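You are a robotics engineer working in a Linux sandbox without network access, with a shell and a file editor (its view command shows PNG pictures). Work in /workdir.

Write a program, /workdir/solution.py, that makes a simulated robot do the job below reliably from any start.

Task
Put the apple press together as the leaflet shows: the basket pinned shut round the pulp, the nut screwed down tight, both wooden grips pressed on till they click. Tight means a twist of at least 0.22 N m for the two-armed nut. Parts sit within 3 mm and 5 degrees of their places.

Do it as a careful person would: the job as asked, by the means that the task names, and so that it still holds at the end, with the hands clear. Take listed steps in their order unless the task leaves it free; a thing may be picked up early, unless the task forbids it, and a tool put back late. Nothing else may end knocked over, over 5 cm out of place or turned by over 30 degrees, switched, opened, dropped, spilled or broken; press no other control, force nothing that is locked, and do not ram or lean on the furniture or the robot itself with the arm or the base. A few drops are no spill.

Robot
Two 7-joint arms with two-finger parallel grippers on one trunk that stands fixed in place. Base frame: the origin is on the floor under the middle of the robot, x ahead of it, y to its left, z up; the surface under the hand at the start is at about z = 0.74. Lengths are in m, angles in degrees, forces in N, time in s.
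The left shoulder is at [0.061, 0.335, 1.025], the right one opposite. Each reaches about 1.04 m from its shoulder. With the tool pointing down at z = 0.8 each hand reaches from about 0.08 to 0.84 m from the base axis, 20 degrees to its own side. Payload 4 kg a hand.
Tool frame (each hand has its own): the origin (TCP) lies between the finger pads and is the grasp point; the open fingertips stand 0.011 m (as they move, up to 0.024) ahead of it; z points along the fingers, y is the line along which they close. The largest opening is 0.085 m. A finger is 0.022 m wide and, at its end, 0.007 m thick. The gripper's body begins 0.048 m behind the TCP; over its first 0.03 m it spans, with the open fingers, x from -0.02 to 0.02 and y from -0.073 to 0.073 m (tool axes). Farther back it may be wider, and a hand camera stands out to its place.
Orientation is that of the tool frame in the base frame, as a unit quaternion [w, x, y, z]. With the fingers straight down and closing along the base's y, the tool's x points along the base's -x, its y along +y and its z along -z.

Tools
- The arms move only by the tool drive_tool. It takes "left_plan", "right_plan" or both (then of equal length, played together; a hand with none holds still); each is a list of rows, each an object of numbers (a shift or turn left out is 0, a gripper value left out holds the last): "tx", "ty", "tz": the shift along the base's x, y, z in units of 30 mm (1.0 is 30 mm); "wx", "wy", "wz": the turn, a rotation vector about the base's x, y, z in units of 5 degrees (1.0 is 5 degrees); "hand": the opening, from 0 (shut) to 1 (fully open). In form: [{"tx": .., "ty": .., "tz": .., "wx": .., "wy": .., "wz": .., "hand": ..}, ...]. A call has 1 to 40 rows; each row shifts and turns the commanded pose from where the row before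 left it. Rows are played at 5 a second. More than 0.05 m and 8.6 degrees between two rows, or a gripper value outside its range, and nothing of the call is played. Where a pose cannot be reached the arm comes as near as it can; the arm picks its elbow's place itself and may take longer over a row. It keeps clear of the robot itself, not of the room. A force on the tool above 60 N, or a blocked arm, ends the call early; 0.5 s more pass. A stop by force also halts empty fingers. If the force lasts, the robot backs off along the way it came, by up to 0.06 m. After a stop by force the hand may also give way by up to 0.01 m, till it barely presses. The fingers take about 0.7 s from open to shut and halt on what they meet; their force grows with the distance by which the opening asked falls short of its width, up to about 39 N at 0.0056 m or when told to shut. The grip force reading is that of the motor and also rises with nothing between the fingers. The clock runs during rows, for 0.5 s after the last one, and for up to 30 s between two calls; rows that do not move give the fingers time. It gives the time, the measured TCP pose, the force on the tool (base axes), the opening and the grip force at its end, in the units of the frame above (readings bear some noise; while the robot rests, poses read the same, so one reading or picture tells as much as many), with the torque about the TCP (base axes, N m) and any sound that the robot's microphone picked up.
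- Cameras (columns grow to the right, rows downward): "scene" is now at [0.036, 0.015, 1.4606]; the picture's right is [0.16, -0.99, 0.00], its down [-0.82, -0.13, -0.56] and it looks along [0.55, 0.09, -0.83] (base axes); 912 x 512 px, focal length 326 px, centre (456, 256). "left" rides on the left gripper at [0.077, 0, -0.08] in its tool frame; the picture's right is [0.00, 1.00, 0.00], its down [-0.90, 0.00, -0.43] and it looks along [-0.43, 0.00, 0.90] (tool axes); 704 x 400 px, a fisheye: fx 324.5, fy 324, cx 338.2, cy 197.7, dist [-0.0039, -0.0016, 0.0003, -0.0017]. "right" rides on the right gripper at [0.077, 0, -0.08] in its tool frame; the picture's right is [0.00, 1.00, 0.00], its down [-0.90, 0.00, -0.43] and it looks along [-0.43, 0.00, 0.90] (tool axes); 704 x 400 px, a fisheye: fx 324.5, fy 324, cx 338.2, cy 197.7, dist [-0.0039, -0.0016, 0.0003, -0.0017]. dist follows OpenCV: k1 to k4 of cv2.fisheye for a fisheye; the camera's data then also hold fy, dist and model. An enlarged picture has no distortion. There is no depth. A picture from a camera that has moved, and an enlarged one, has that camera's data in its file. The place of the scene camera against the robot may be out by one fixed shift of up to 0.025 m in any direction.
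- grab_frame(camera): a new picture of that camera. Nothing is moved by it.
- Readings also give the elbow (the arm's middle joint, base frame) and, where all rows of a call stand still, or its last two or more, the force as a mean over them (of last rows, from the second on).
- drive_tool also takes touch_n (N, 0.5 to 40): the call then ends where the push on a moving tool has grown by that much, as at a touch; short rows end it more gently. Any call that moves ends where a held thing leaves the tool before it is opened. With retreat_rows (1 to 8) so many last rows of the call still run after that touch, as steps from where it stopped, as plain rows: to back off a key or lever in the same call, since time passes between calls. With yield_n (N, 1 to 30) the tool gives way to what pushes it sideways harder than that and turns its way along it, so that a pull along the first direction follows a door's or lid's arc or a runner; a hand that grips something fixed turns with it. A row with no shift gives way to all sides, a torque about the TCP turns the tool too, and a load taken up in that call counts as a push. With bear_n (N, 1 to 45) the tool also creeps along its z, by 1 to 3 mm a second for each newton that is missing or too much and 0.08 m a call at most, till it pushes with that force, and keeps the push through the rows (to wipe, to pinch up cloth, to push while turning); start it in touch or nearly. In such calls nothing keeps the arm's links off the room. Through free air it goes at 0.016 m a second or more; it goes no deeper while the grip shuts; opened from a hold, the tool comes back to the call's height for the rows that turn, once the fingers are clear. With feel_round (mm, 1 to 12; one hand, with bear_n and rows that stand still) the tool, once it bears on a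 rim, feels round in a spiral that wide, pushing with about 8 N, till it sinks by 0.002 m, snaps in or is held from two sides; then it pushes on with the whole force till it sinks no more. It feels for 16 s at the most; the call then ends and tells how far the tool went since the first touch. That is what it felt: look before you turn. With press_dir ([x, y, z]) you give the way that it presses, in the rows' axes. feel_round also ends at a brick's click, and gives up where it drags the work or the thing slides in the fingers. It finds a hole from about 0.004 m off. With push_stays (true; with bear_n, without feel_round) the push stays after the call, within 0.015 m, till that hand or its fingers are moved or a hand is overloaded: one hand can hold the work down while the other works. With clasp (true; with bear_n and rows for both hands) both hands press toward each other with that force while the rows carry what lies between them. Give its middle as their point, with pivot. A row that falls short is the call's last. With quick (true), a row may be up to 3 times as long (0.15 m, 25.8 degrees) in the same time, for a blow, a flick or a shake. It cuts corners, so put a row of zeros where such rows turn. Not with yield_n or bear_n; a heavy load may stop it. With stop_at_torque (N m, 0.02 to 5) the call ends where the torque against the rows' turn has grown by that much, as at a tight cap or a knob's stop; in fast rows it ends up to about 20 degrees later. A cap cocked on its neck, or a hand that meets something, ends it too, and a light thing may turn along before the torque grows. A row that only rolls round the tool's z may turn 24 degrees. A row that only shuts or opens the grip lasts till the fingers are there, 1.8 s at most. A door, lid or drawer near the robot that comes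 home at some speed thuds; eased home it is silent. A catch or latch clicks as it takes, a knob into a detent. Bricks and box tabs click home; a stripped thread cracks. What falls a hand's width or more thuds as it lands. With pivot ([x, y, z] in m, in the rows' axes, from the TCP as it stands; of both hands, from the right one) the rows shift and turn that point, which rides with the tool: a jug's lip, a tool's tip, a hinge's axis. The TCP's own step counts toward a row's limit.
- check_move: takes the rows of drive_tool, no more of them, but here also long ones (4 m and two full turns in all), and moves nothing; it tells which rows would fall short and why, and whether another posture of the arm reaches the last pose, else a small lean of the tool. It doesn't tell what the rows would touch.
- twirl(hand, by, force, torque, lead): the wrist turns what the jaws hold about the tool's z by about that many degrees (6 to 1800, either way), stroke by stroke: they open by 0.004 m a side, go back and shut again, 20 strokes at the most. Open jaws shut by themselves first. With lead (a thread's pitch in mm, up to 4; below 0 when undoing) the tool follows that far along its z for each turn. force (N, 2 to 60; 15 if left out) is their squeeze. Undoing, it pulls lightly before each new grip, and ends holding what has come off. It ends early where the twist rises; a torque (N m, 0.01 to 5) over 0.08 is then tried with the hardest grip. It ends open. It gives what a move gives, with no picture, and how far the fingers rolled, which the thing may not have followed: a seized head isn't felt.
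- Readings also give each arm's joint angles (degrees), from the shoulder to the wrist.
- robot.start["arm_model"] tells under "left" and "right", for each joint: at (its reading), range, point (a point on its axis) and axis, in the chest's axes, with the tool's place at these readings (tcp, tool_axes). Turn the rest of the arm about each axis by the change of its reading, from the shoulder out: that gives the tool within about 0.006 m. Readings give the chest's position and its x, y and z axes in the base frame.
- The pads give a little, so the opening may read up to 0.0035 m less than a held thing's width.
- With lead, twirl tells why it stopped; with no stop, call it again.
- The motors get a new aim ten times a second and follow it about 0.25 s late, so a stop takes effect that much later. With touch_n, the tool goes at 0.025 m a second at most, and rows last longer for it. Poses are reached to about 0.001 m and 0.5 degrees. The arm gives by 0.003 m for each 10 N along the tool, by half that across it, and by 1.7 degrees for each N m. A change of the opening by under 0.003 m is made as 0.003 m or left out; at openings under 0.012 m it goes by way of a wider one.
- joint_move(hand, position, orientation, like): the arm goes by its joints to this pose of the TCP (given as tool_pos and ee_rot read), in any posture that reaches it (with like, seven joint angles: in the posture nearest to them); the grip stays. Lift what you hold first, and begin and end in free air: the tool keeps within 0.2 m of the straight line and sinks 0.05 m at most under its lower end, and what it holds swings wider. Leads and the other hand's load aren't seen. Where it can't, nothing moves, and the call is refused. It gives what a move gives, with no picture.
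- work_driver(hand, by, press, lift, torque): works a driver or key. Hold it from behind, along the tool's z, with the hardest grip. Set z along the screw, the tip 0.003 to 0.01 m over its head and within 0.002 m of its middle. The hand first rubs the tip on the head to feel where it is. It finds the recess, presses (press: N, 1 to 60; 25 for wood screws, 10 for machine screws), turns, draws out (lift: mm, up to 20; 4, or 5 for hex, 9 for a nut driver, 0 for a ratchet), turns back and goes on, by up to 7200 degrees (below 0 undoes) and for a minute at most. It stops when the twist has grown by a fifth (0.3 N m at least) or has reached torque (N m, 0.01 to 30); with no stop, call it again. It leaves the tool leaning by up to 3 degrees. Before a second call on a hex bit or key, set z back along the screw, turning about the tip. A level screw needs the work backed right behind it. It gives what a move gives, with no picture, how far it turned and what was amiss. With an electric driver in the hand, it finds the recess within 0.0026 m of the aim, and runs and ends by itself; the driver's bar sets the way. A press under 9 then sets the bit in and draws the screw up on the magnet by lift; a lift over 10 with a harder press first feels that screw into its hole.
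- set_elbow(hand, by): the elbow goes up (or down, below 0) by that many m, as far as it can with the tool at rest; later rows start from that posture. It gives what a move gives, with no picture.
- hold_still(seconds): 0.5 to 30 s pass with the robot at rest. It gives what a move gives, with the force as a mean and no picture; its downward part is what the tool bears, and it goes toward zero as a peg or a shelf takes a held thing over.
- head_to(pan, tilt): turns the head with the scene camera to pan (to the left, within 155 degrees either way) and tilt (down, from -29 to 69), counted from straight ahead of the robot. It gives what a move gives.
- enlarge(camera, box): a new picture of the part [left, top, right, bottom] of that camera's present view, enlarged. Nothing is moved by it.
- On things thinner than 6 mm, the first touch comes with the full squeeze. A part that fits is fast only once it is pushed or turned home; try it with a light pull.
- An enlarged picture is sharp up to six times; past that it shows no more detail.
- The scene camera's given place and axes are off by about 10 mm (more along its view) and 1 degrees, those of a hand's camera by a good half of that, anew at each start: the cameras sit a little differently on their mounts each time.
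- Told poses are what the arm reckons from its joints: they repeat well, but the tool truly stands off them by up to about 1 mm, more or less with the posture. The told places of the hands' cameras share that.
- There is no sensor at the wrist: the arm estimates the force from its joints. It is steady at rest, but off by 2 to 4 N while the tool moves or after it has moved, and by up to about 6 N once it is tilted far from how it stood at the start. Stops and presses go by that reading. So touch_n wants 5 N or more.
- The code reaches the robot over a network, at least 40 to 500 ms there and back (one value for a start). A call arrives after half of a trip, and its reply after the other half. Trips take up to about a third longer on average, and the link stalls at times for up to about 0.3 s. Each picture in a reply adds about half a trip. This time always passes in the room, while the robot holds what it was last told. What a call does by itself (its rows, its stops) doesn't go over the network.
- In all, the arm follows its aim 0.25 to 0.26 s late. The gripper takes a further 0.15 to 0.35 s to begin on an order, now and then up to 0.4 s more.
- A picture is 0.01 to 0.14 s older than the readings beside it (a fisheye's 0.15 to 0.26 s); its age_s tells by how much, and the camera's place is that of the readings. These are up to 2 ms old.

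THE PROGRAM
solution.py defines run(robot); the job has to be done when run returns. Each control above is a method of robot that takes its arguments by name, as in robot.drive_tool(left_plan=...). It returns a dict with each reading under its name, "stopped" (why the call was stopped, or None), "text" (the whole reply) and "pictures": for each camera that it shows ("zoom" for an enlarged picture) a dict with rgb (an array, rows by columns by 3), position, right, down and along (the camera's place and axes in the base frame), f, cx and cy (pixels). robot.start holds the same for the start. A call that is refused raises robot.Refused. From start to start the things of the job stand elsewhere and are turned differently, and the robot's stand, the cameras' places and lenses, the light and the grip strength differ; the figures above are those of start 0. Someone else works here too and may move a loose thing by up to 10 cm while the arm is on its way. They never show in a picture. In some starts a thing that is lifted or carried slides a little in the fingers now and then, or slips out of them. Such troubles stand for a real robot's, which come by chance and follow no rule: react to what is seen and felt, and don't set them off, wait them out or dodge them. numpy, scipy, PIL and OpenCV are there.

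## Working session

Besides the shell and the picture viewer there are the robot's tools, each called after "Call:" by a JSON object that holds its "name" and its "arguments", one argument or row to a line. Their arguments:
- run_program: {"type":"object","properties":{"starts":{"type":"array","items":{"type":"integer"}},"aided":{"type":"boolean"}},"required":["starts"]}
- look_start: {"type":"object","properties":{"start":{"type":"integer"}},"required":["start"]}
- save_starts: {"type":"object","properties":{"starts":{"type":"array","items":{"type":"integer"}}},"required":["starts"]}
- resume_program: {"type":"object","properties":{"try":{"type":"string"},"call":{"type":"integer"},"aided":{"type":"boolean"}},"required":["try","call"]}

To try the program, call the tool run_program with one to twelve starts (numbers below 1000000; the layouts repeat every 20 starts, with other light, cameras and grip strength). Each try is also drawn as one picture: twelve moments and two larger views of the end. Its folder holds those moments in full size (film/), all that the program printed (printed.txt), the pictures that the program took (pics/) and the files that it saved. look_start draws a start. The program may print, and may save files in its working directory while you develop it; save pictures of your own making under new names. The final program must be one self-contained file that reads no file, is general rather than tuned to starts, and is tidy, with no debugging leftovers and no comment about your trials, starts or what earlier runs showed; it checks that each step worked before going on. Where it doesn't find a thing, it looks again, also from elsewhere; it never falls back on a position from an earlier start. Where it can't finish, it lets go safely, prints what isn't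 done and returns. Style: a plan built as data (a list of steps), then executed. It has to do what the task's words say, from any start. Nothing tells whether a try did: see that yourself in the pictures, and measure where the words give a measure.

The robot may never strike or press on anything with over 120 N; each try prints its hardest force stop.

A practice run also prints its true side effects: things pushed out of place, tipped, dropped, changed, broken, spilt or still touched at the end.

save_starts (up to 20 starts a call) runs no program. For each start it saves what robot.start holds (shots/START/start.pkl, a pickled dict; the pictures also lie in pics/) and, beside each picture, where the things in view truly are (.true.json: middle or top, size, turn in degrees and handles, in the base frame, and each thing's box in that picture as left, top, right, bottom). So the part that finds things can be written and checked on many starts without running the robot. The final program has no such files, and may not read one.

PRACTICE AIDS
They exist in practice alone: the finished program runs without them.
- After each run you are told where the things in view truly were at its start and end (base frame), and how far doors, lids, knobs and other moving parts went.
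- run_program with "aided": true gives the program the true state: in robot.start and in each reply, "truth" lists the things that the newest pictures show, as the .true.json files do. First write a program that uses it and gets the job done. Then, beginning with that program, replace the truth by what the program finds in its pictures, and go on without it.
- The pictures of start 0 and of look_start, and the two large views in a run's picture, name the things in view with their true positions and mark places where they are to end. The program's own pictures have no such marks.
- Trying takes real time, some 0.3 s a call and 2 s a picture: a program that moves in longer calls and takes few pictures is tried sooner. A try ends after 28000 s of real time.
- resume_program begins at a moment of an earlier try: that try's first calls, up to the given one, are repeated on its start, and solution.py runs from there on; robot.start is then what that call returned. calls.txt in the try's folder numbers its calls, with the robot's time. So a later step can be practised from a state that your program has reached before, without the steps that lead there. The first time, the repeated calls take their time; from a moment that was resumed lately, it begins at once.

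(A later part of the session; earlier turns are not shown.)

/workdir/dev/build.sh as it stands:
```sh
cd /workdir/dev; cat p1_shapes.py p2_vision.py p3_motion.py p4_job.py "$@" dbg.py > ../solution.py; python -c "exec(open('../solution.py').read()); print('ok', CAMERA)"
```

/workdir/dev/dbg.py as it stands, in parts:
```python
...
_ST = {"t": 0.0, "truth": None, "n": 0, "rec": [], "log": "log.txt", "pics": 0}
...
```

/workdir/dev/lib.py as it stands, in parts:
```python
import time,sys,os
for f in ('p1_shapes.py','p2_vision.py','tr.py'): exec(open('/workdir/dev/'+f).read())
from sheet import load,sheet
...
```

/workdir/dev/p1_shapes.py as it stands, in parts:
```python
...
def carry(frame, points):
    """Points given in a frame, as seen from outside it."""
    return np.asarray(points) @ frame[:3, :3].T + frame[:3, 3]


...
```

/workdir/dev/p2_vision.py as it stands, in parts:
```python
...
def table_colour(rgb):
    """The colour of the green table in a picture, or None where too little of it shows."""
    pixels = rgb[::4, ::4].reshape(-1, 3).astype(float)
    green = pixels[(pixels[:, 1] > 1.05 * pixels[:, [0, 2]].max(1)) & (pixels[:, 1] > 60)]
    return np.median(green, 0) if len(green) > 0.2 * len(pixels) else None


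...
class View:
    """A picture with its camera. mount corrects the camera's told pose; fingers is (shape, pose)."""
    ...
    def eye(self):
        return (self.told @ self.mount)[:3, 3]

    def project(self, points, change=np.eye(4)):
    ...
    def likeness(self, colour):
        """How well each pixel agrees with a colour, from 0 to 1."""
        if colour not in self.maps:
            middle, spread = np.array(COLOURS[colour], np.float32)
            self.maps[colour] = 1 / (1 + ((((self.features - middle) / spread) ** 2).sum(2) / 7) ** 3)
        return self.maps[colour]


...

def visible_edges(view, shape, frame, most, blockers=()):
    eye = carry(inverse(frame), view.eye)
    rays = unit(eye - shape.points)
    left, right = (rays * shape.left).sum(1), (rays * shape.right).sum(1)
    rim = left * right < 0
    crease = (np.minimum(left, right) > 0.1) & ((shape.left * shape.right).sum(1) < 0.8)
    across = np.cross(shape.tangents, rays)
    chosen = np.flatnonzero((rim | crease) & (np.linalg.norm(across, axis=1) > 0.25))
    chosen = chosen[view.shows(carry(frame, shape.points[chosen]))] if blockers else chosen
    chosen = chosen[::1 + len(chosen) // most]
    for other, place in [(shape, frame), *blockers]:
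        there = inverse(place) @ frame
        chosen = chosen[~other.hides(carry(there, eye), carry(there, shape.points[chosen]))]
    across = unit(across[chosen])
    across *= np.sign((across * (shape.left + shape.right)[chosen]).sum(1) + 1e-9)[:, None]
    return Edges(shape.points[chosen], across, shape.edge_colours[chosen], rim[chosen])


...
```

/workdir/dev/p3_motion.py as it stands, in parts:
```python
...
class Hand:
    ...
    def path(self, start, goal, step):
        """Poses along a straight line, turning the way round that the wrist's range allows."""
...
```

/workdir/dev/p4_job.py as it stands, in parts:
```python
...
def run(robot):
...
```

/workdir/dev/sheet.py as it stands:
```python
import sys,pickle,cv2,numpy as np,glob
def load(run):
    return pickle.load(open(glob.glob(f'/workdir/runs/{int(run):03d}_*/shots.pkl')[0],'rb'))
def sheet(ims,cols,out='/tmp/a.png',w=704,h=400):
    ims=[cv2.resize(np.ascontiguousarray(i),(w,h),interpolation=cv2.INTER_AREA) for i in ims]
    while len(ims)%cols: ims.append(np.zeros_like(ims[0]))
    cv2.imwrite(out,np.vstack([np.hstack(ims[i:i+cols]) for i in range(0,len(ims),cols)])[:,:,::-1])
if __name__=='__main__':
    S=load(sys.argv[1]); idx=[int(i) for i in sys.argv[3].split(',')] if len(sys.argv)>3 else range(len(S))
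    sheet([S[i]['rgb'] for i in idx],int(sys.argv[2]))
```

```bash
cd /workdir; python - <<'EOF'
import pickle
st,rec=pickle.load(open('runs/011_start1/rec.pkl','rb'))
for i in (108,316,317,298):
    n,k,r=rec[i-1]; print(i,n,{a:b for a,b in k.items() if 'plan' not in a},repr(r['stopped'])); print('\n'.join(l for l in r['text'].split('\n') if not l.startswith(('left_','right_','chest','head'))))
print([(k,r[k]) for k in r if k not in('text','pictures','truth')])
import numpy as np
for side in ('left','right'):
    cmd=np.array(st[side+'_tool_pos'],float); last=None
    for i,(n,k,r) in enumerate(rec):
        if side+'_plan' in k:
            for row in k[side+'_plan']: cmd=cmd+.03*np.array([row.get(a,0) for a in('tx','ty','tz')])
            if r['stopped'] or 'bear_n' in k: cmd=np.array(r[side+'_tool_pos']); print('\n  stop',i+1,end=' ')
            else: print(np.round((np.array(r[side+'_tool_pos'])-cmd)*1000).astype(int),end='')
        elif n=='twirl' and side=='right': cmd=np.array(r[side+'_tool_pos']); print('\n  twirl',end=' ')
for i,(n,k,r) in enumerate(rec):
    if 'left_plan' in k and i<175: print(i+1,r['time_s'],r['left_tool_pos'],r['left_elbow'],r['left_joint angles'])
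EOF
```

```text
108 drive_tool {'touch_n': 6} "stopped in row 26 (left hand): the force on the tool changed by as much as was asked; the commanded pose now lies on the row's line, as far along as the tool got"
time_s: 156.9
left joints allow a turn about the tool's z of: [330.0, -90.0]
stopped in row 26 (left hand): the force on the tool changed by as much as was asked; the commanded pose now lies on the row's line, as far along as the tool got
316 drive_tool {'touch_n': 6} "stopped in row 14 (right hand): the force on the tool changed by as much as was asked; the commanded pose now lies on the row's line, as far along as the tool got"
time_s: 688.1
right joints allow a turn about the tool's z of: [170.0, -240.0]
stopped in row 14 (right hand): the force on the tool changed by as much as was asked; the commanded pose now lies on the row's line, as far along as the tool got
317 drive_tool {'bear_n': 19} None
time_s: 690.3
right joints allow a turn about the tool's z of: [170.0, -240.0]
heard: snap
298 twirl {'hand': 'right', 'by': 1800, 'force': 20, 'torque': 0.33, 'lead': 2} 'the twist at the wrist rose to the torque asked for'
time_s: 659.1
fingers rolled: 552.0
strokes: 6
stopped: the twist at the wrist rose to the torque asked for
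[('stopped', 'the twist at the wrist rose to the torque asked for'), ('time_s', 659.1), ('left_tool_pos', [0.3606, 0.5002, 1.1003]), ('left_ee_rot', [-0.001, 0.985, 0.174, -0.002]), ('left_ft_force', [0.5, 0.5, 0.8]), ('left_mean force', [0.5, 0.49, 0.74]), ('left_moment', [0.0, 0.02, -0.07]), ('left_grip_width', 0.0276), ('left_grasp_force', 0.1), ('left_joint angles', [-18.1, 4.4, 12.7, 92.0, -0.9, 83.9, 10.8]), ('left_elbow', [0.0899, 0.3458, 1.4441]), ('right_tool_pos', [0.4466, 0.0864, 0.9425]), ('right_ee_rot', [-0.004, 0.98, 0.198, -0.003]), ('right_ft_force', [0.0, -0.3, 0.1]), ('right_mean force', [-0.11, -0.41, 0.21]), ('right_moment', [-0.12, -0.13, -0.01]), ('right_grip_width', 0.0472), ('right_grasp_force', 0.1), ('right_joint angles', [43.0, 40.0, -7.3, 68.0, 4.4, 72.2, -27.1]), ('right_elbow', [0.261, -0.1501, 1.3468]), ('chest position', [0.0001, -0.0002, 1.0248]), ('chest axes', [[1.0, 0.0, 0.0], [0.0, 1.0, 0.0], [0.0, 0.0, 1.0]]), ('head pan, tilt', [11.3, 57.5]), ('fingers rolled', 552.0), ('strokes', 6)]
[0 0 0][0 0 0][0 0 1][ 0 -1 -1][ 0  0 -1][ 0  0 -1][-1  0 -1][ 0 -2  0][ 0 -1 -1][-1 -1 -1][-2 -1 -1][-2 -2  0][-2 -1 -1][-2 -1 -1][-2 -1 -1][-2 -1 -1][-2 -1 -2][-2 -1 -2][-2 -1 -1][-2 -1  0][-2 -1 -1][-2 -1 -1][-2 -1 -1][-2 -1 -1][-2 -1 -1]
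  stop 108 [-1  0  0][-1 -1  0][-1  0  0][-1  0  0][-1 -1 -1][-1 -1 -1][-1 -2  0][-2 -1  0][-2 -1  0][-1 -1  0][-2 -1  0][-1 -1  0][-1 -1  0]
  stop 128 [0 0 0][-1  0  1][-1  0  0][-1  0  0][-1  0  0][-1  0  0][-1  0  1][-1  0  1][-1  0  1][-1  0  1][-1 -1  0][-1  0  0][-1  0  0]
  stop 148 [0 0 0][0 0 0][0 0 0][1 0 0][0 0 1][1 0 0][ 0 -1  1][ 0 -1  1][0 0 1][ 0 -1  1][0 0 1]
  stop 166 [0 0 0][0 0 0][0 0 0][1 0 0][1 0 1][1 0 1][1 0 1][0 0 0][0 0 1][1 0 1][1 0 0][ 0 -1  1][1 0 1][1 0 1][0 0 1][ 0 -1  1][ 0 -1  1][0 0 1][ 0 -1  1][ 0 -1  1][ 0 -1  2][ 0 -1  2][0 0 2][0 0 2][1 0 1]
  stop 186 [0 0 0][1 0 0][0 0 0][0 0 0][0 0 0][0 1 0][-1  0  0][1 0 0][1 0 0][0 0 1][0 0 1][0 1 0][0 0 1]
  stop 206 [0 0 0][0 0 0][0 0 0][0 0 0][ 0  0 -1][0 0 0][0 0 0][ 0 -1  0][ 1 -1  0][ 1 -1  0][ 1 -1 -1][ 1 -1  0][ 1 -1  0][ 1 -1  0][ 1 -1  0][ 1 -1  0][ 1 -1  0][ 1 -1  0][ 1 -1  0][ 1 -1  1][ 1 -2  0][ 1 -1  0][ 1 -1  0][ 1 -2  0]
  stop 249 [0 0 0][0 0 0][0 0 0][0 0 0][0 0 0][0 0 0][-1  0  0][-1  0  1][0 0 0][-1  1  1][0 1 0][0 1 0]
  stop 268 [0 0 0][0 0 0][0 0 0][0 0 0][1 0 0][0 0 0][0 0 1][0 0 1][0 0 0][0 0 1][0 0 0][1 0 1]
  stop 287 [0 0 0][-1  0  0][ 0 -1  0][ 0 -1  0][ 0  0 -1][ 0  0 -1]
  twirl 
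  twirl 
  twirl [0 0 0][0 0 0][0 0 0][0 0 0][0 0 0][ 0  0 -1][-1  0  1][0 0 1][0 0 1][0 0 1][0 0 1][0 0 1]
  stop 316 
  stop 317 [0 0 0][  0  -1 -12][  0   0 -12][  0   0 -12][  0   0 -12][  0   0 -12][  0   0 -13][  0   0 -12][  0   0 -12][  0   0 -12][  0   0 -11][  1   0 -11][  0   0 -11][  0   0 -11][  0   0 -11][  0   0 -11][  1   0 -11][  1   0 -11][  0   0 -10][  0   0 -10][  0   0 -10][  0   0 -11]2 11.2 [0.4514, 0.1265, 1.0834] [0.1241, 0.3258, 1.4409] [8.4, 9.1, -22.2, 92.1, 4.2, 65.6, -2.9]
6 15.6 [0.4453, 0.3922, 1.0833] [0.0659, 0.337, 1.4449] [-12.6, 1.1, -3.1, 100.3, -0.1, 64.6, 1.0]
8 18.4 [0.3603, 0.4998, 1.1007] [0.087, 0.347, 1.4438] [-23.0, 4.2, 7.3, 92.1, -0.6, 83.7, 10.4]
13 28.1 [0.6087, 0.1195, 1.0831] [0.2581, 0.2861, 1.3939] [14.0, 28.9, -12.6, 63.7, 7.2, 74.1, -4.2]
15 32.2 [0.2967, 0.2653, 1.0829] [-0.0821, 0.3442, 1.4211] [3.3, -19.7, -6.9, 116.4, -4.0, 69.3, 7.3]
18 36.0 [0.3598, 0.5002, 1.0991] [0.0891, 0.3429, 1.444] [-13.0, 4.0, 18.4, 92.7, -1.4, 83.3, 11.7]
28 63.2 [0.4743, 0.1088, 0.9935] [0.3099, 0.325, 1.3629] [2.5, 36.8, -23.3, 72.8, -7.9, 85.6, 121.1]
30 66.8 [0.4437, 0.0926, 1.0099] [0.1982, 0.2619, 1.417] [28.2, 21.4, -4.8, 86.7, 1.8, 71.9, 39.5]
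32 70.7 [0.4102, 0.0818, 1.0344] [0.0968, 0.2869, 1.4421] [55.4, 7.6, 6.0, 106.2, 25.0, 54.6, -69.3]
34 74.3 [0.4435, 0.0798, 1.009] [0.176, 0.218, 1.413] [46.2, 22.2, 19.2, 86.5, -7.4, 72.3, -103.1]
36 78.1 [0.4432, 0.3906, 1.0832] [0.063, 0.3347, 1.446] [16.4, -0.1, 26.1, 101.6, -0.5, 64.4, 1.5]
59 95.0 [0.3579, 0.4985, 1.0996] [0.0929, 0.3341, 1.4441] [3.9, 3.9, 36.8, 93.3, -2.5, 83.7, 13.2]
76 109.4 [0.6066, 0.1189, 1.0826] [0.2338, 0.2342, 1.3961] [30.4, 28.0, 17.0, 65.3, -9.4, 73.8, 6.6]
82 115.3 [0.2949, 0.2644, 1.0823] [-0.0591, 0.423, 1.418] [35.8, -21.2, 12.5, 117.3, 6.6, 69.4, -8.6]
89 121.6 [0.3579, 0.4989, 1.0988] [0.0951, 0.3279, 1.4439] [16.5, 4.0, 50.8, 93.9, -3.3, 83.3, 14.5]
94 131.3 [0.3577, 0.4989, 1.0987] [0.0951, 0.3279, 1.4439] [16.5, 4.0, 50.8, 94.0, -3.3, 83.3, 14.6]
95 134.5 [0.613, 0.306, 0.8978] [0.294, 0.107, 1.2949] [45.0, 49.4, 54.8, 83.2, -16.3, 58.1, -70.1]
97 136.1 [0.6124, 0.3069, 0.878] [0.2998, 0.1041, 1.287] [44.6, 50.8, 53.8, 84.6, -17.1, 55.5, -70.2]
98 139.3 [0.6129, 0.3067, 0.8291] [0.3161, 0.0971, 1.2631] [43.6, 54.8, 51.3, 86.7, -19.4, 50.0, -70.7]
99 140.6 [0.6131, 0.3066, 0.8293] [0.3158, 0.0959, 1.2641] [43.7, 54.7, 51.3, 86.8, -19.4, 49.7, -70.8]
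100 142.6 [0.6129, 0.3069, 0.8687] [0.3029, 0.104, 1.2831] [44.3, 51.4, 53.1, 85.0, -17.3, 54.3, -70.6]
102 145.1 [0.6126, 0.3067, 1.0222] [0.2669, 0.138, 1.337] [44.5, 41.3, 57.3, 71.4, -10.4, 74.6, -69.6]
103 147.7 [0.5048, 0.0763, 1.0221] [0.2008, 0.0482, 1.303] [65.0, 47.9, 60.4, 59.5, -17.4, 97.1, -103.3]
104 149.2 [0.5048, 0.0766, 0.942] [0.2011, 0.0279, 1.282] [66.5, 51.6, 58.3, 69.0, -19.6, 85.8, -104.1]
107 151.2 [0.5044, 0.0768, 0.9421] [0.1979, 0.0281, 1.284] [66.9, 51.3, 58.5, 69.8, -19.7, 85.0, -104.7]
108 156.9 [0.5047, 0.077, 0.8729] [0.204, 0.008, 1.2539] [67.3, 56.2, 57.2, 75.2, -23.3, 76.7, -104.5]
110 158.7 [0.5041, 0.0767, 0.8728] [0.2031, 0.0081, 1.2541] [67.4, 56.2, 57.2, 75.2, -23.3, 76.7, -104.5]
111 160.4 [0.5039, 0.0764, 0.9479] [0.197, 0.029, 1.2851] [67.1, 51.0, 59.0, 69.3, -19.6, 85.8, -104.6]
112 162.0 [0.4438, 0.0419, 1.0087] [0.15, 0.048, 1.324] [73.9, 44.0, 60.1, 68.9, -18.4, 93.0, -108.7]
114 163.6 [0.4438, 0.0419, 1.0086] [0.15, 0.048, 1.324] [73.9, 44.0, 60.1, 68.9, -18.4, 93.0, -108.7]
115 170.2 [0.324, 0.3639, 0.8991] [0.14, 0.3791, 1.4352] [-27.9, 12.7, 8.8, 131.8, -33.9, 50.0, 136.2]
117 171.7 [0.3253, 0.363, 0.879] [0.1591, 0.39, 1.429] [-28.5, 15.9, 7.9, 133.4, -36.8, 46.2, 139.9]
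118 174.9 [0.3255, 0.3626, 0.83] [0.2061, 0.4259, 1.4082] [-31.6, 24.4, 4.2, 136.6, -45.6, 36.8, 151.0]
119 176.3 [0.3251, 0.3635, 0.83] [0.2061, 0.4259, 1.4082] [-31.7, 24.4, 4.4, 136.5, -45.3, 36.9, 150.9]
120 178.2 [0.325, 0.3634, 0.8694] [0.1681, 0.3971, 1.4259] [-29.5, 17.4, 6.8, 134.1, -38.0, 44.3, 141.6]
122 181.3 [0.3255, 0.3633, 1.0465] [0.045, 0.328, 1.4451] [-26.4, -2.1, 8.3, 114.2, -23.9, 77.3, 116.2]
123 183.9 [0.3831, 0.0938, 1.0461] [0.122, 0.333, 1.441] [2.3, 8.7, -18.1, 102.9, -23.1, 63.9, 81.5]
124 185.4 [0.3838, 0.0938, 0.9663] [0.164, 0.331, 1.433] [2.6, 14.5, -18.9, 112.4, -24.8, 49.5, 87.1]
127 187.5 [0.3846, 0.0937, 0.9662] [0.1651, 0.331, 1.432] [2.5, 14.6, -18.8, 112.2, -24.7, 49.6, 87.1]
128 195.3 [0.3854, 0.0936, 0.8677] [0.2441, 0.3309, 1.4029] [1.4, 26.2, -21.7, 120.7, -28.3, 30.5, 95.7]
130 197.1 [0.3851, 0.0936, 0.8679] [0.245, 0.3319, 1.4031] [1.3, 26.4, -21.8, 120.5, -28.0, 30.9, 95.9]
131 198.9 [0.3844, 0.0936, 0.9432] [0.182, 0.333, 1.4279] [1.3, 17.1, -20.6, 114.6, -25.1, 45.1, 89.1]
132 200.5 [0.4462, 0.1317, 1.0089] [0.1819, 0.335, 1.427] [0.3, 17.1, -16.6, 97.9, -16.8, 62.2, 83.8]
134 202.2 [0.4461, 0.1317, 1.0086] [0.1819, 0.335, 1.427] [0.3, 17.1, -16.6, 97.9, -16.9, 62.1, 83.8]
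135 205.8 [0.4682, 0.4034, 0.8732] [0.2499, 0.3458, 1.4] [-3.1, 26.7, 10.4, 107.5, -6.9, 46.6, 32.5]
137 207.3 [0.4684, 0.4037, 0.8532] [0.263, 0.345, 1.3931] [-2.6, 28.8, 11.2, 108.9, -8.4, 43.2, 35.4]
138 210.5 [0.4691, 0.404, 0.8043] [0.298, 0.3521, 1.371] [-4.0, 34.4, 9.5, 111.3, -10.0, 35.2, 36.7]
139 212.0 [0.4691, 0.404, 0.8042] [0.298, 0.3521, 1.371] [-4.0, 34.4, 9.5, 111.3, -10.0, 35.2, 36.7]
140 214.0 [0.469, 0.4039, 0.8441] [0.2689, 0.3469, 1.3889] [-3.1, 29.8, 10.6, 109.3, -8.4, 41.7, 35.3]
142 216.7 [0.4688, 0.4042, 1.0015] [0.1838, 0.3389, 1.4272] [-1.6, 17.0, 12.1, 94.9, -4.2, 68.6, 31.4]
143 220.1 [0.4395, 0.0064, 1.0014] [0.2349, 0.223, 1.3921] [33.0, 29.3, -12.2, 76.5, 6.2, 75.8, 46.7]
144 221.6 [0.4397, 0.0072, 0.9214] [0.2559, 0.2089, 1.3769] [33.0, 33.3, -11.9, 85.3, 7.4, 63.1, 45.5]
147 223.6 [0.4417, 0.0078, 0.9212] [0.2588, 0.2119, 1.3757] [32.1, 33.5, -12.3, 85.1, 6.9, 63.1, 46.8]
148 228.1 [0.4422, 0.0074, 0.8708] [0.2768, 0.1991, 1.361] [32.4, 37.2, -11.9, 88.9, 8.0, 55.6, 45.9]
150 229.9 [0.4422, 0.0074, 0.8708] [0.2768, 0.1991, 1.361] [32.3, 37.2, -11.9, 89.0, 8.0, 55.6, 45.9]
151 231.7 [0.4422, 0.0076, 0.9455] [0.2521, 0.218, 1.382] [31.7, 32.1, -13.1, 82.7, 6.9, 66.8, 46.9]
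152 233.5 [0.4479, 0.1318, 1.0087] [0.1839, 0.3402, 1.427] [-1.9, 17.4, -19.7, 97.7, -15.3, 61.7, 82.7]
154 235.4 [0.4481, 0.1319, 1.0086] [0.1829, 0.341, 1.427] [-2.3, 17.4, -19.8, 98.0, -15.9, 61.4, 83.4]
155 239.0 [0.4446, 0.5148, 0.8738] [0.246, 0.393, 1.3971] [-17.2, 27.7, 12.0, 105.7, -7.5, 47.0, 48.3]
157 240.6 [0.4451, 0.5145, 0.8536] [0.2599, 0.398, 1.3889] [-17.4, 29.9, 11.7, 106.6, -8.0, 44.3, 48.2]
158 243.7 [0.4446, 0.5139, 0.8041] [0.289, 0.4131, 1.3681] [-18.6, 35.3, 10.1, 109.2, -9.4, 36.3, 49.4]
159 244.9 [0.4446, 0.5139, 0.8042] [0.289, 0.4131, 1.3681] [-18.6, 35.3, 10.1, 109.2, -9.4, 36.3, 49.4]
160 246.9 [0.445, 0.5143, 0.8442] [0.2652, 0.4022, 1.3848] [-17.8, 30.9, 11.0, 107.2, -8.0, 42.7, 48.2]
162 250.7 [0.4468, 0.1662, 0.9222] [0.222, 0.2879, 1.411] [16.4, 23.5, -9.4, 101.7, 5.4, 55.5, 49.0]
165 252.7 [0.4477, 0.1666, 0.9221] [0.222, 0.2879, 1.411] [16.4, 23.6, -9.4, 101.6, 5.4, 55.6, 49.0]
166 257.4 [0.4484, 0.1661, 0.8709] [0.2499, 0.2741, 1.3959] [18.0, 28.1, -7.4, 105.6, 5.7, 47.0, 48.7]
168 259.1 [0.4485, 0.166, 0.8709] [0.2499, 0.2741, 1.3959] [18.0, 28.1, -7.4, 105.6, 5.7, 47.0, 48.7]
169 260.9 [0.4485, 0.166, 0.946] [0.2102, 0.2899, 1.416] [17.1, 21.8, -8.5, 99.2, 4.4, 59.7, 49.9]
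170 262.4 [0.4362, 0.1309, 1.0088] [0.1461, 0.331, 1.437] [3.3, 12.0, -14.2, 104.3, -17.4, 55.1, 69.0]
172 266.9 [0.3605, 0.5004, 1.1002] [0.0899, 0.3458, 1.4441] [-18.1, 4.4, 12.7, 92.0, -0.9, 83.9, 10.8]
```

```bash
cd /workdir/dev; cat > rp.py <<'EOF'
# offline helpers on a recorded run
import glob,pickle,sys,os,time
src=''.join(open('/workdir/dev/'+f).read() for f in ('p1_shapes.py','p2_vision.py','p3_motion.py','p4_job.py','dbg.py'))
exec(src)
from sheet import sheet
_ST['log']='/tmp/replay.txt'
def rec(run):
    d=glob.glob(f'/workdir/runs/{int(run):03d}_*')[0]; return pickle.load(open(d+'/rec.pkl','rb'))
def dec(r):
    r=dict(r); r['pictures']={c:{**p,'rgb':cv2.imdecode(p['rgb'],1)} for c,p in r['pictures'].items()}; return r
def overlay(v,items,up=1,blockers=()):
    im=cv2.resize(v.lens['rgb'],None,fx=up,fy=up,interpolation=cv2.INTER_CUBIC)
    im=(255*(im/255.)**.75).astype(np.uint8)
    for s,T,*col in items:
        e=visible_edges(v,s,T,3000,[v.fingers,*blockers] if v.fingers else [])
        for (x,y),r in zip(v.project(carry(T,e.points)),e.rim): cv2.circle(im,(int((x+.5)*up),int((y+.5)*up)),1,col[0] if col else (0,255,255) if r else (255,255,0),-1)
    return im
class Stop(BaseException): pass
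class Fake:
    Refused=RuntimeError
    def __init__(s,run,until=10**9): s.start,s.rec=rec(run); s.i=0; s.until=until
    def __getattr__(s,name):
        def f(**k):
            if s.i>=min(len(s.rec),s.until): raise Stop('end')
            n,kk,r=s.rec[s.i]; s.i+=1
            if n!=name: raise Stop(f'diverged at {s.i}: {n} vs {name}')
            return dec(r)
        return f
def replay(run_no,until=10**9):
    F=[]; open(_ST['log'],'w'); _ST.update(n=0,rec=[],hook=lambda views,shape,start,fit,a,k:F.append(dict(n=_ST['n'],views=views,shape=shape,start=start,fit=fit,a=a,k=k,truth=_ST['truth'])))
    try: run(Fake(run_no,until))
    except Stop as e: print(e)
    return F
def show(F,ns,cols=3,w=640):
    ims=[]
    for n in ns:
        L=[f for f in F if f['n']==n]; by={}
        for f in L:
            if id(f['shape']) not in by or f['fit'].quality>by[id(f['shape'])]['fit'].quality: by[id(f['shape'])]=f
        v=L[0]['views'][-1]; im=overlay(v,[])
        for f in by.values():
            e=visible_edges(v,f['shape'],f['fit'].frame,3000,[v.fingers,*f['k'].get('blockers',())])
            for (x,y),r in zip(v.project(carry(f['fit'].frame,e.points)),e.rim): cv2.circle(im,(int(x+.5),int(y+.5)),1,(0,255,255) if r else (255,255,0),-1)
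        cv2.putText(im,str(n),(10,30),0,1,(255,255,255),2); ims.append(im)
    if os.path.exists('/tmp/a.png'): os.remove('/tmp/a.png')
    sheet(ims,cols,w=w,h=w)
EOF
cat > t4.py <<'EOF'
exec(open('rp.py').read())
st,R=rec(11)
for side in ('left','right'):
    last=np.array(st[side+'_tool_pos']); res=[]
    for i,(n,k,r) in enumerate(R):
        p=np.array(r[side+'_tool_pos'])
        if side+'_plan' in k and not r['stopped'] and 'bear_n' not in k:
            d=sum(.03*np.array([row.get(a,0) for a in('tx','ty','tz')]) for row in k[side+'_plan']); res.append((p-last-d)*1000)
            if 316<i<322: print(i+1,p,d,len(k[side+'_plan']))
        last=p
    res=np.array([r for r in res if abs(r).max()<5]); print(res.std(0),[np.corrcoef(res[1:,j],res[:-1,j])[0,1] for j in range(3)],res.mean(0))
F=replay(11,135)
show(F,[101,105,106,109,113,129])
EOF
time python t4.py
```

```text
Traceback (most recent call last):
  File "/workdir/dev/t4.py", line 6, in <module>
    p=np.array(r[side+'_tool_pos'])
               ~^^^^^^^^^^^^^^^^^^
KeyError: 'left_tool_pos'

real	0m1.512s
user	0m1.279s
sys	0m0.233s
```

View /tmp/a.png

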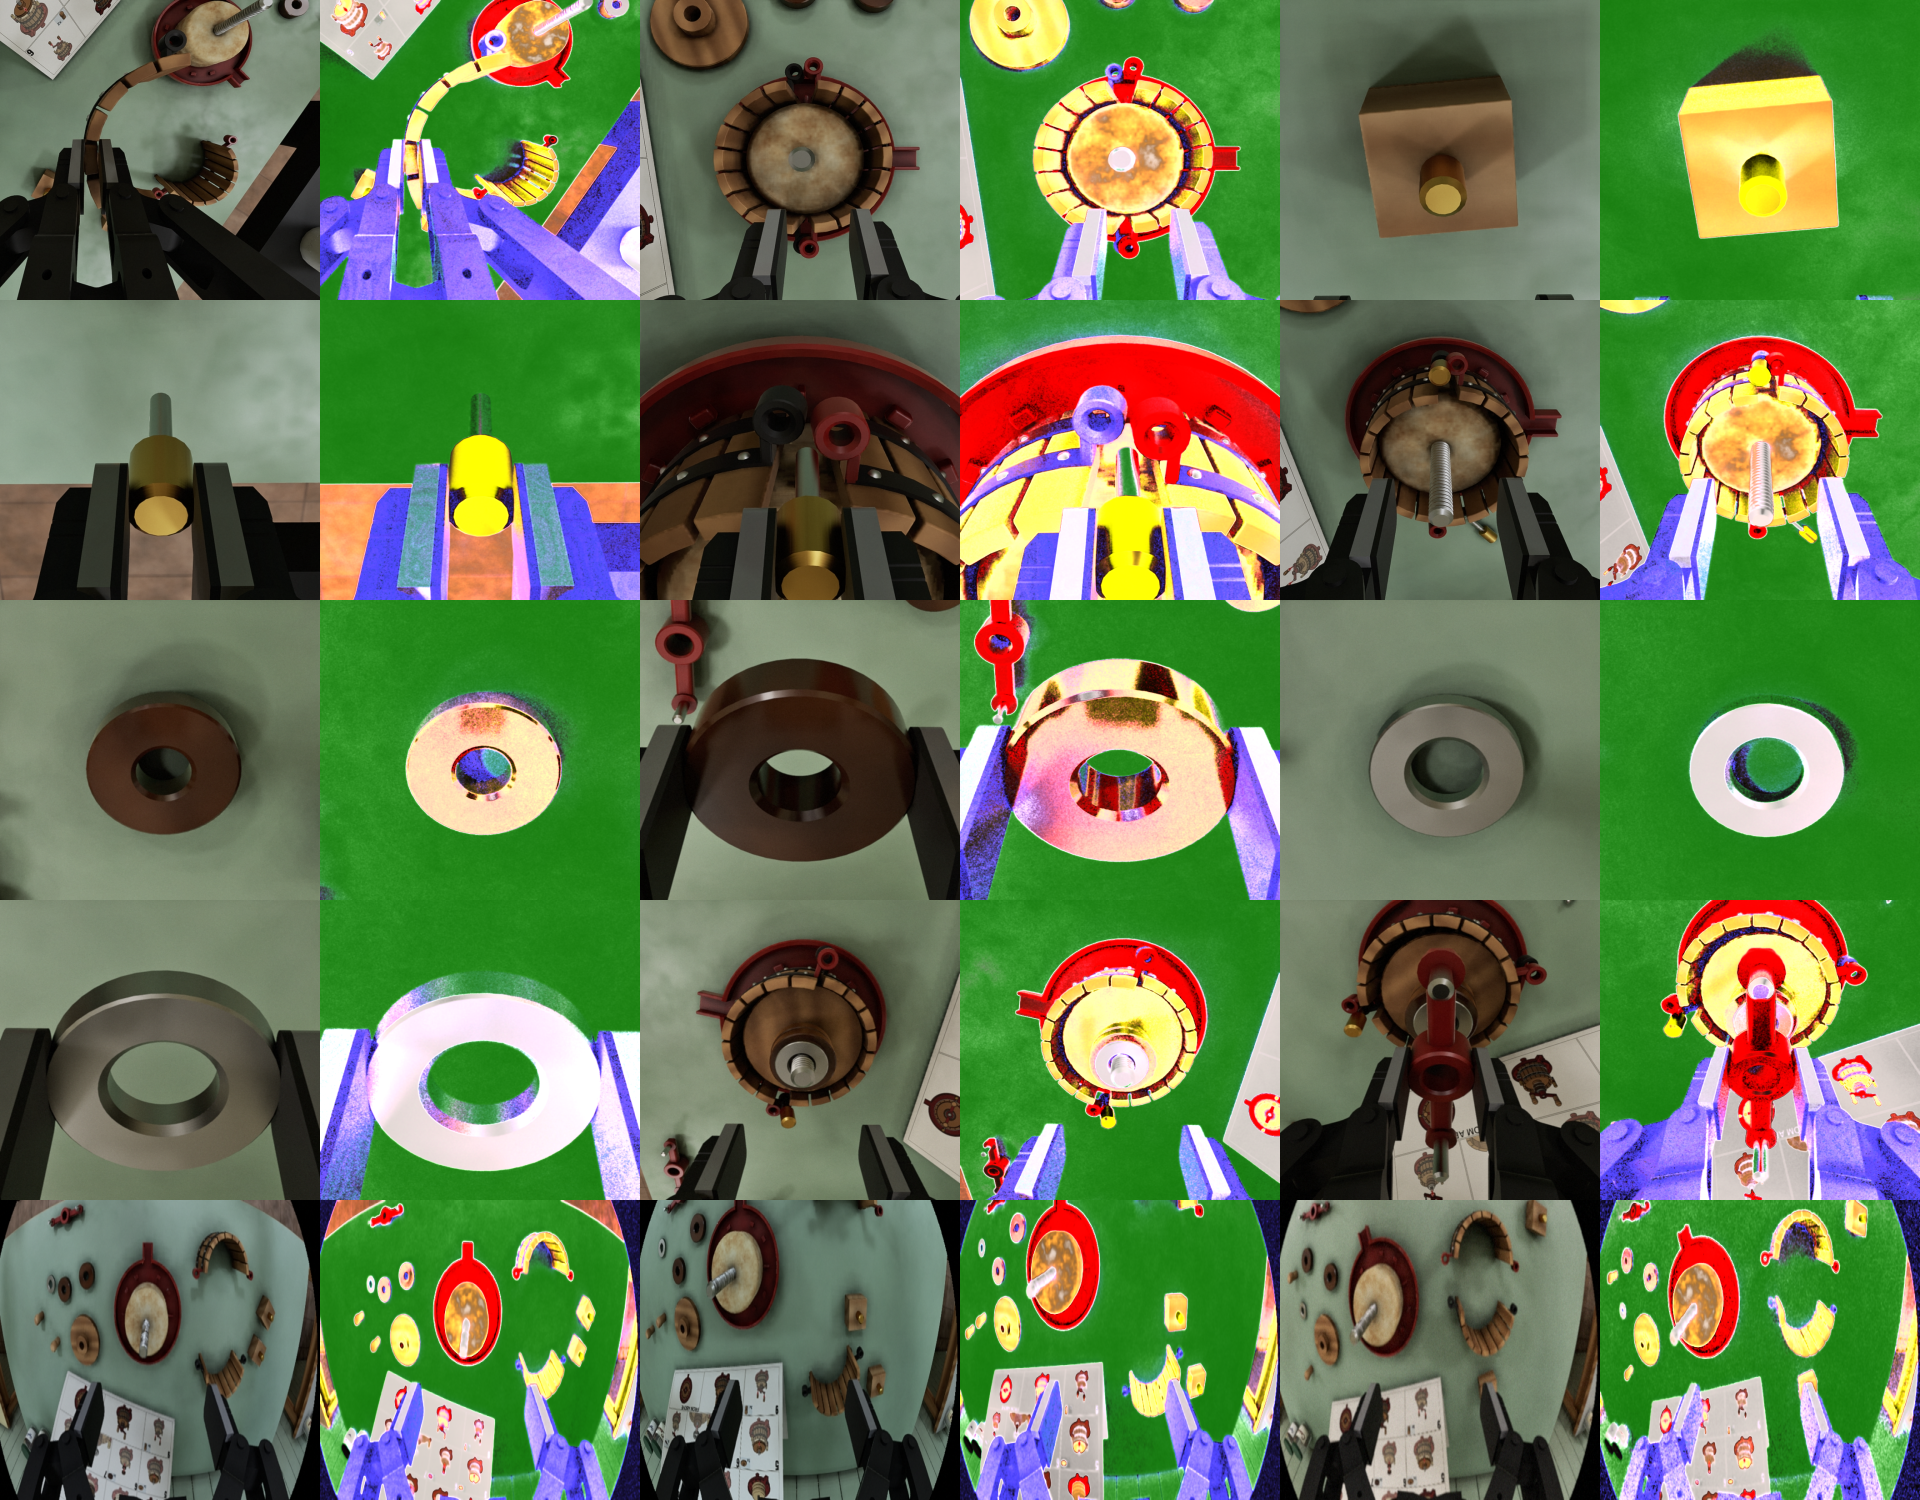

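```bash
cd /workdir/dev; rm -f /tmp/a.png; sed -i "s/        p=np.array(r\[side+'_tool_pos'\])/        if n=='enlarge': continue\n&/" t4.py; time python t4.py
```

```text
[0.35 0.42 0.46] [np.float64(-0.17372618183282024), np.float64(-0.33831901732810954), np.float64(-0.2500647834724434)] [-0.04 -0.02 -0.  ]
318 [0.48 0.05 0.96] [0. 0. 0.] 1
319 [0.48 0.05 1.02] [0.   0.   0.08] 6
320 [0.4  0.08 1.  ] [-0.08  0.03 -0.02] 5
322 [0.4  0.08 1.  ] [0. 0. 0.] 1
[0.42 0.38 0.44] [np.float64(-0.3423606822865987), np.float64(-0.27346876907397133), np.float64(-0.36424369730717365)] [ 0.   -0.01  0.03]
end
real	0m37.774s
user	0m37.117s
sys	0m3.882s
```

View /tmp/a.png

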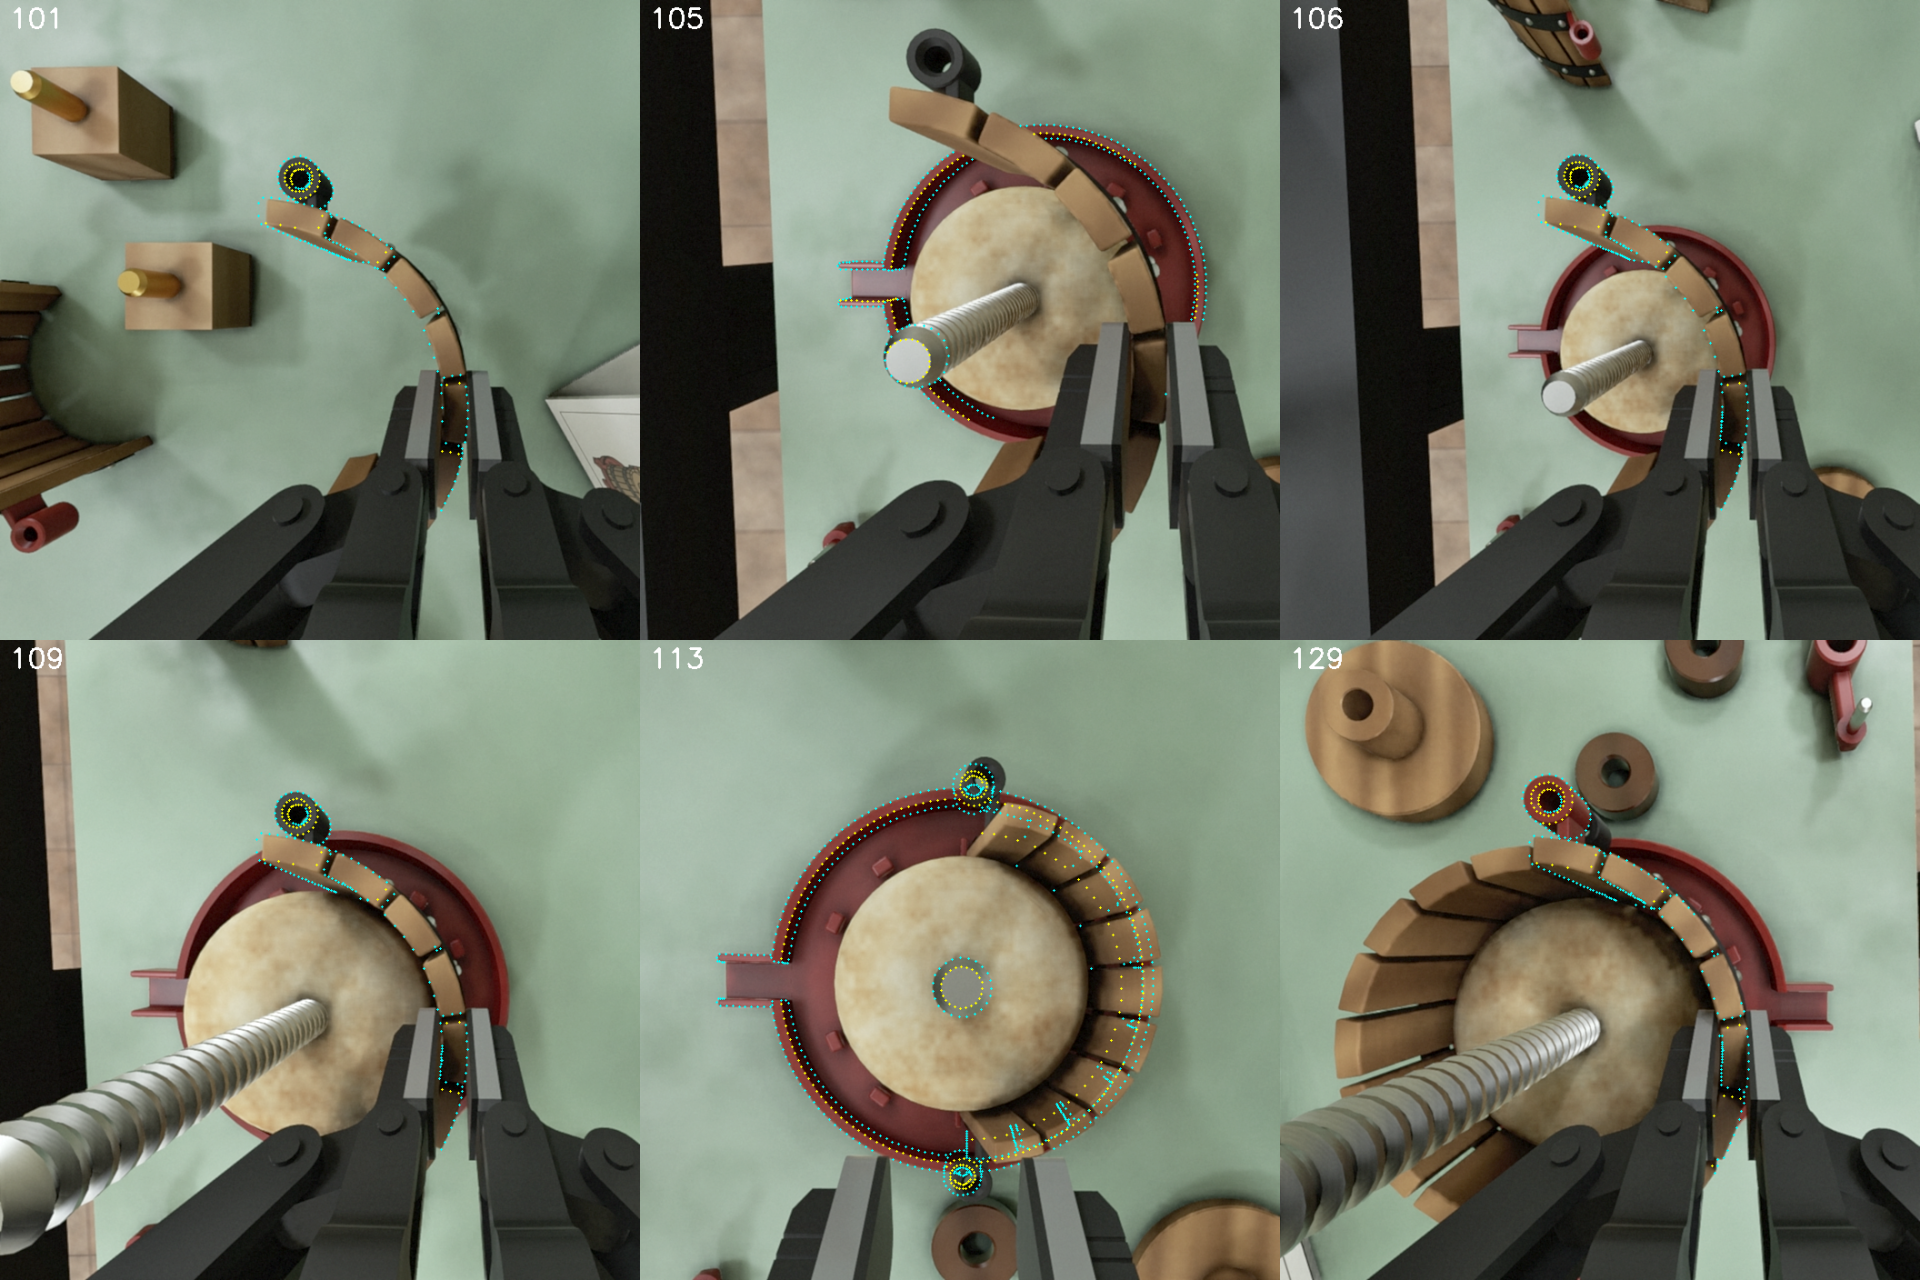

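```bash
cd /workdir/dev; rm -f /tmp/a.png; cat > t5.py <<'EOF'
exec(open('rp.py').read())
st,R=rec(11); ims=[]
cols={'table':(0,110,0),'wood':(230,150,60),'brown':(0,40,200),'red':(255,0,0),'black':(60,60,60),'steel':(200,200,200),'brass':(255,255,0)}
for n,pts in ((4,[]),(67,[]),(214,[]),(71,[]),(116,[]),(78,[])):
    p=dec(R[n-1][2])['pictures']['zoom']; t=table_colour(p['rgb']); v=View(p,np.eye(4),t)
    ims+=[p['rgb'],np.clip(sum(v.likeness(c)[...,None]*np.array(k) for c,k in cols.items()),0,255).astype(np.uint8)]
    if n in(67,214,71):
        m=cv2.erode((v.features[...,0]>0).astype(np.uint8),np.ones((9,9)))>0; print(n,t,np.percentile(v.features[m],[5,25,50,75,95],axis=0).T)
sheet(ims,4,w=470,h=470)
EOF
python t5.py
```

```text
Traceback (most recent call last):
  File "/workdir/dev/t5.py", line 5, in <module>
    p=dec(R[n-1][2])['pictures']['zoom']; t=table_colour(p['rgb']); v=View(p,np.eye(4),t)
                                                                      ~~~~^^^^^^^^^^^^^^^
  File "<string>", line 269, in __init__
TypeError: unsupported operand type(s) for /: 'int' and 'NoneType'
```

View /tmp/a.png

```text
The path /tmp/a.png does not exist. Please provide a valid path.
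```

```bash
cd /workdir/dev; sed -i "s/t=table_colour(p\['rgb'\]); v=/t=table_colour(p['rgb']); print(n,t); t=TABLE_RGB if t is None else t; v=/" t5.py; python t5.py
```

```text
4 [131. 155. 133.]
67 None
67 [120 150 120] [[ 0.05  0.11  0.24  0.3   0.68]
 [-0.32 -0.21 -0.19 -0.1  -0.02]
 [-2.43 -2.06 -0.33 -0.1   0.11]]
214 [130. 139. 116.]
214 [130. 139. 116.] [[ 0.03  0.08  0.16  0.22  0.31]
 [-0.47 -0.25 -0.21 -0.14 -0.11]
 [-1.3  -0.64 -0.49 -0.3  -0.05]]
71 [154. 163. 136.]
71 [154. 163. 136.] [[ 0.08  0.1   0.17  0.19  0.26]
 [-0.34 -0.25 -0.23 -0.17 -0.15]
 [-0.84 -0.59 -0.54 -0.5  -0.46]]
116 [126. 151. 128.]
78 [122. 146. 124.]
```

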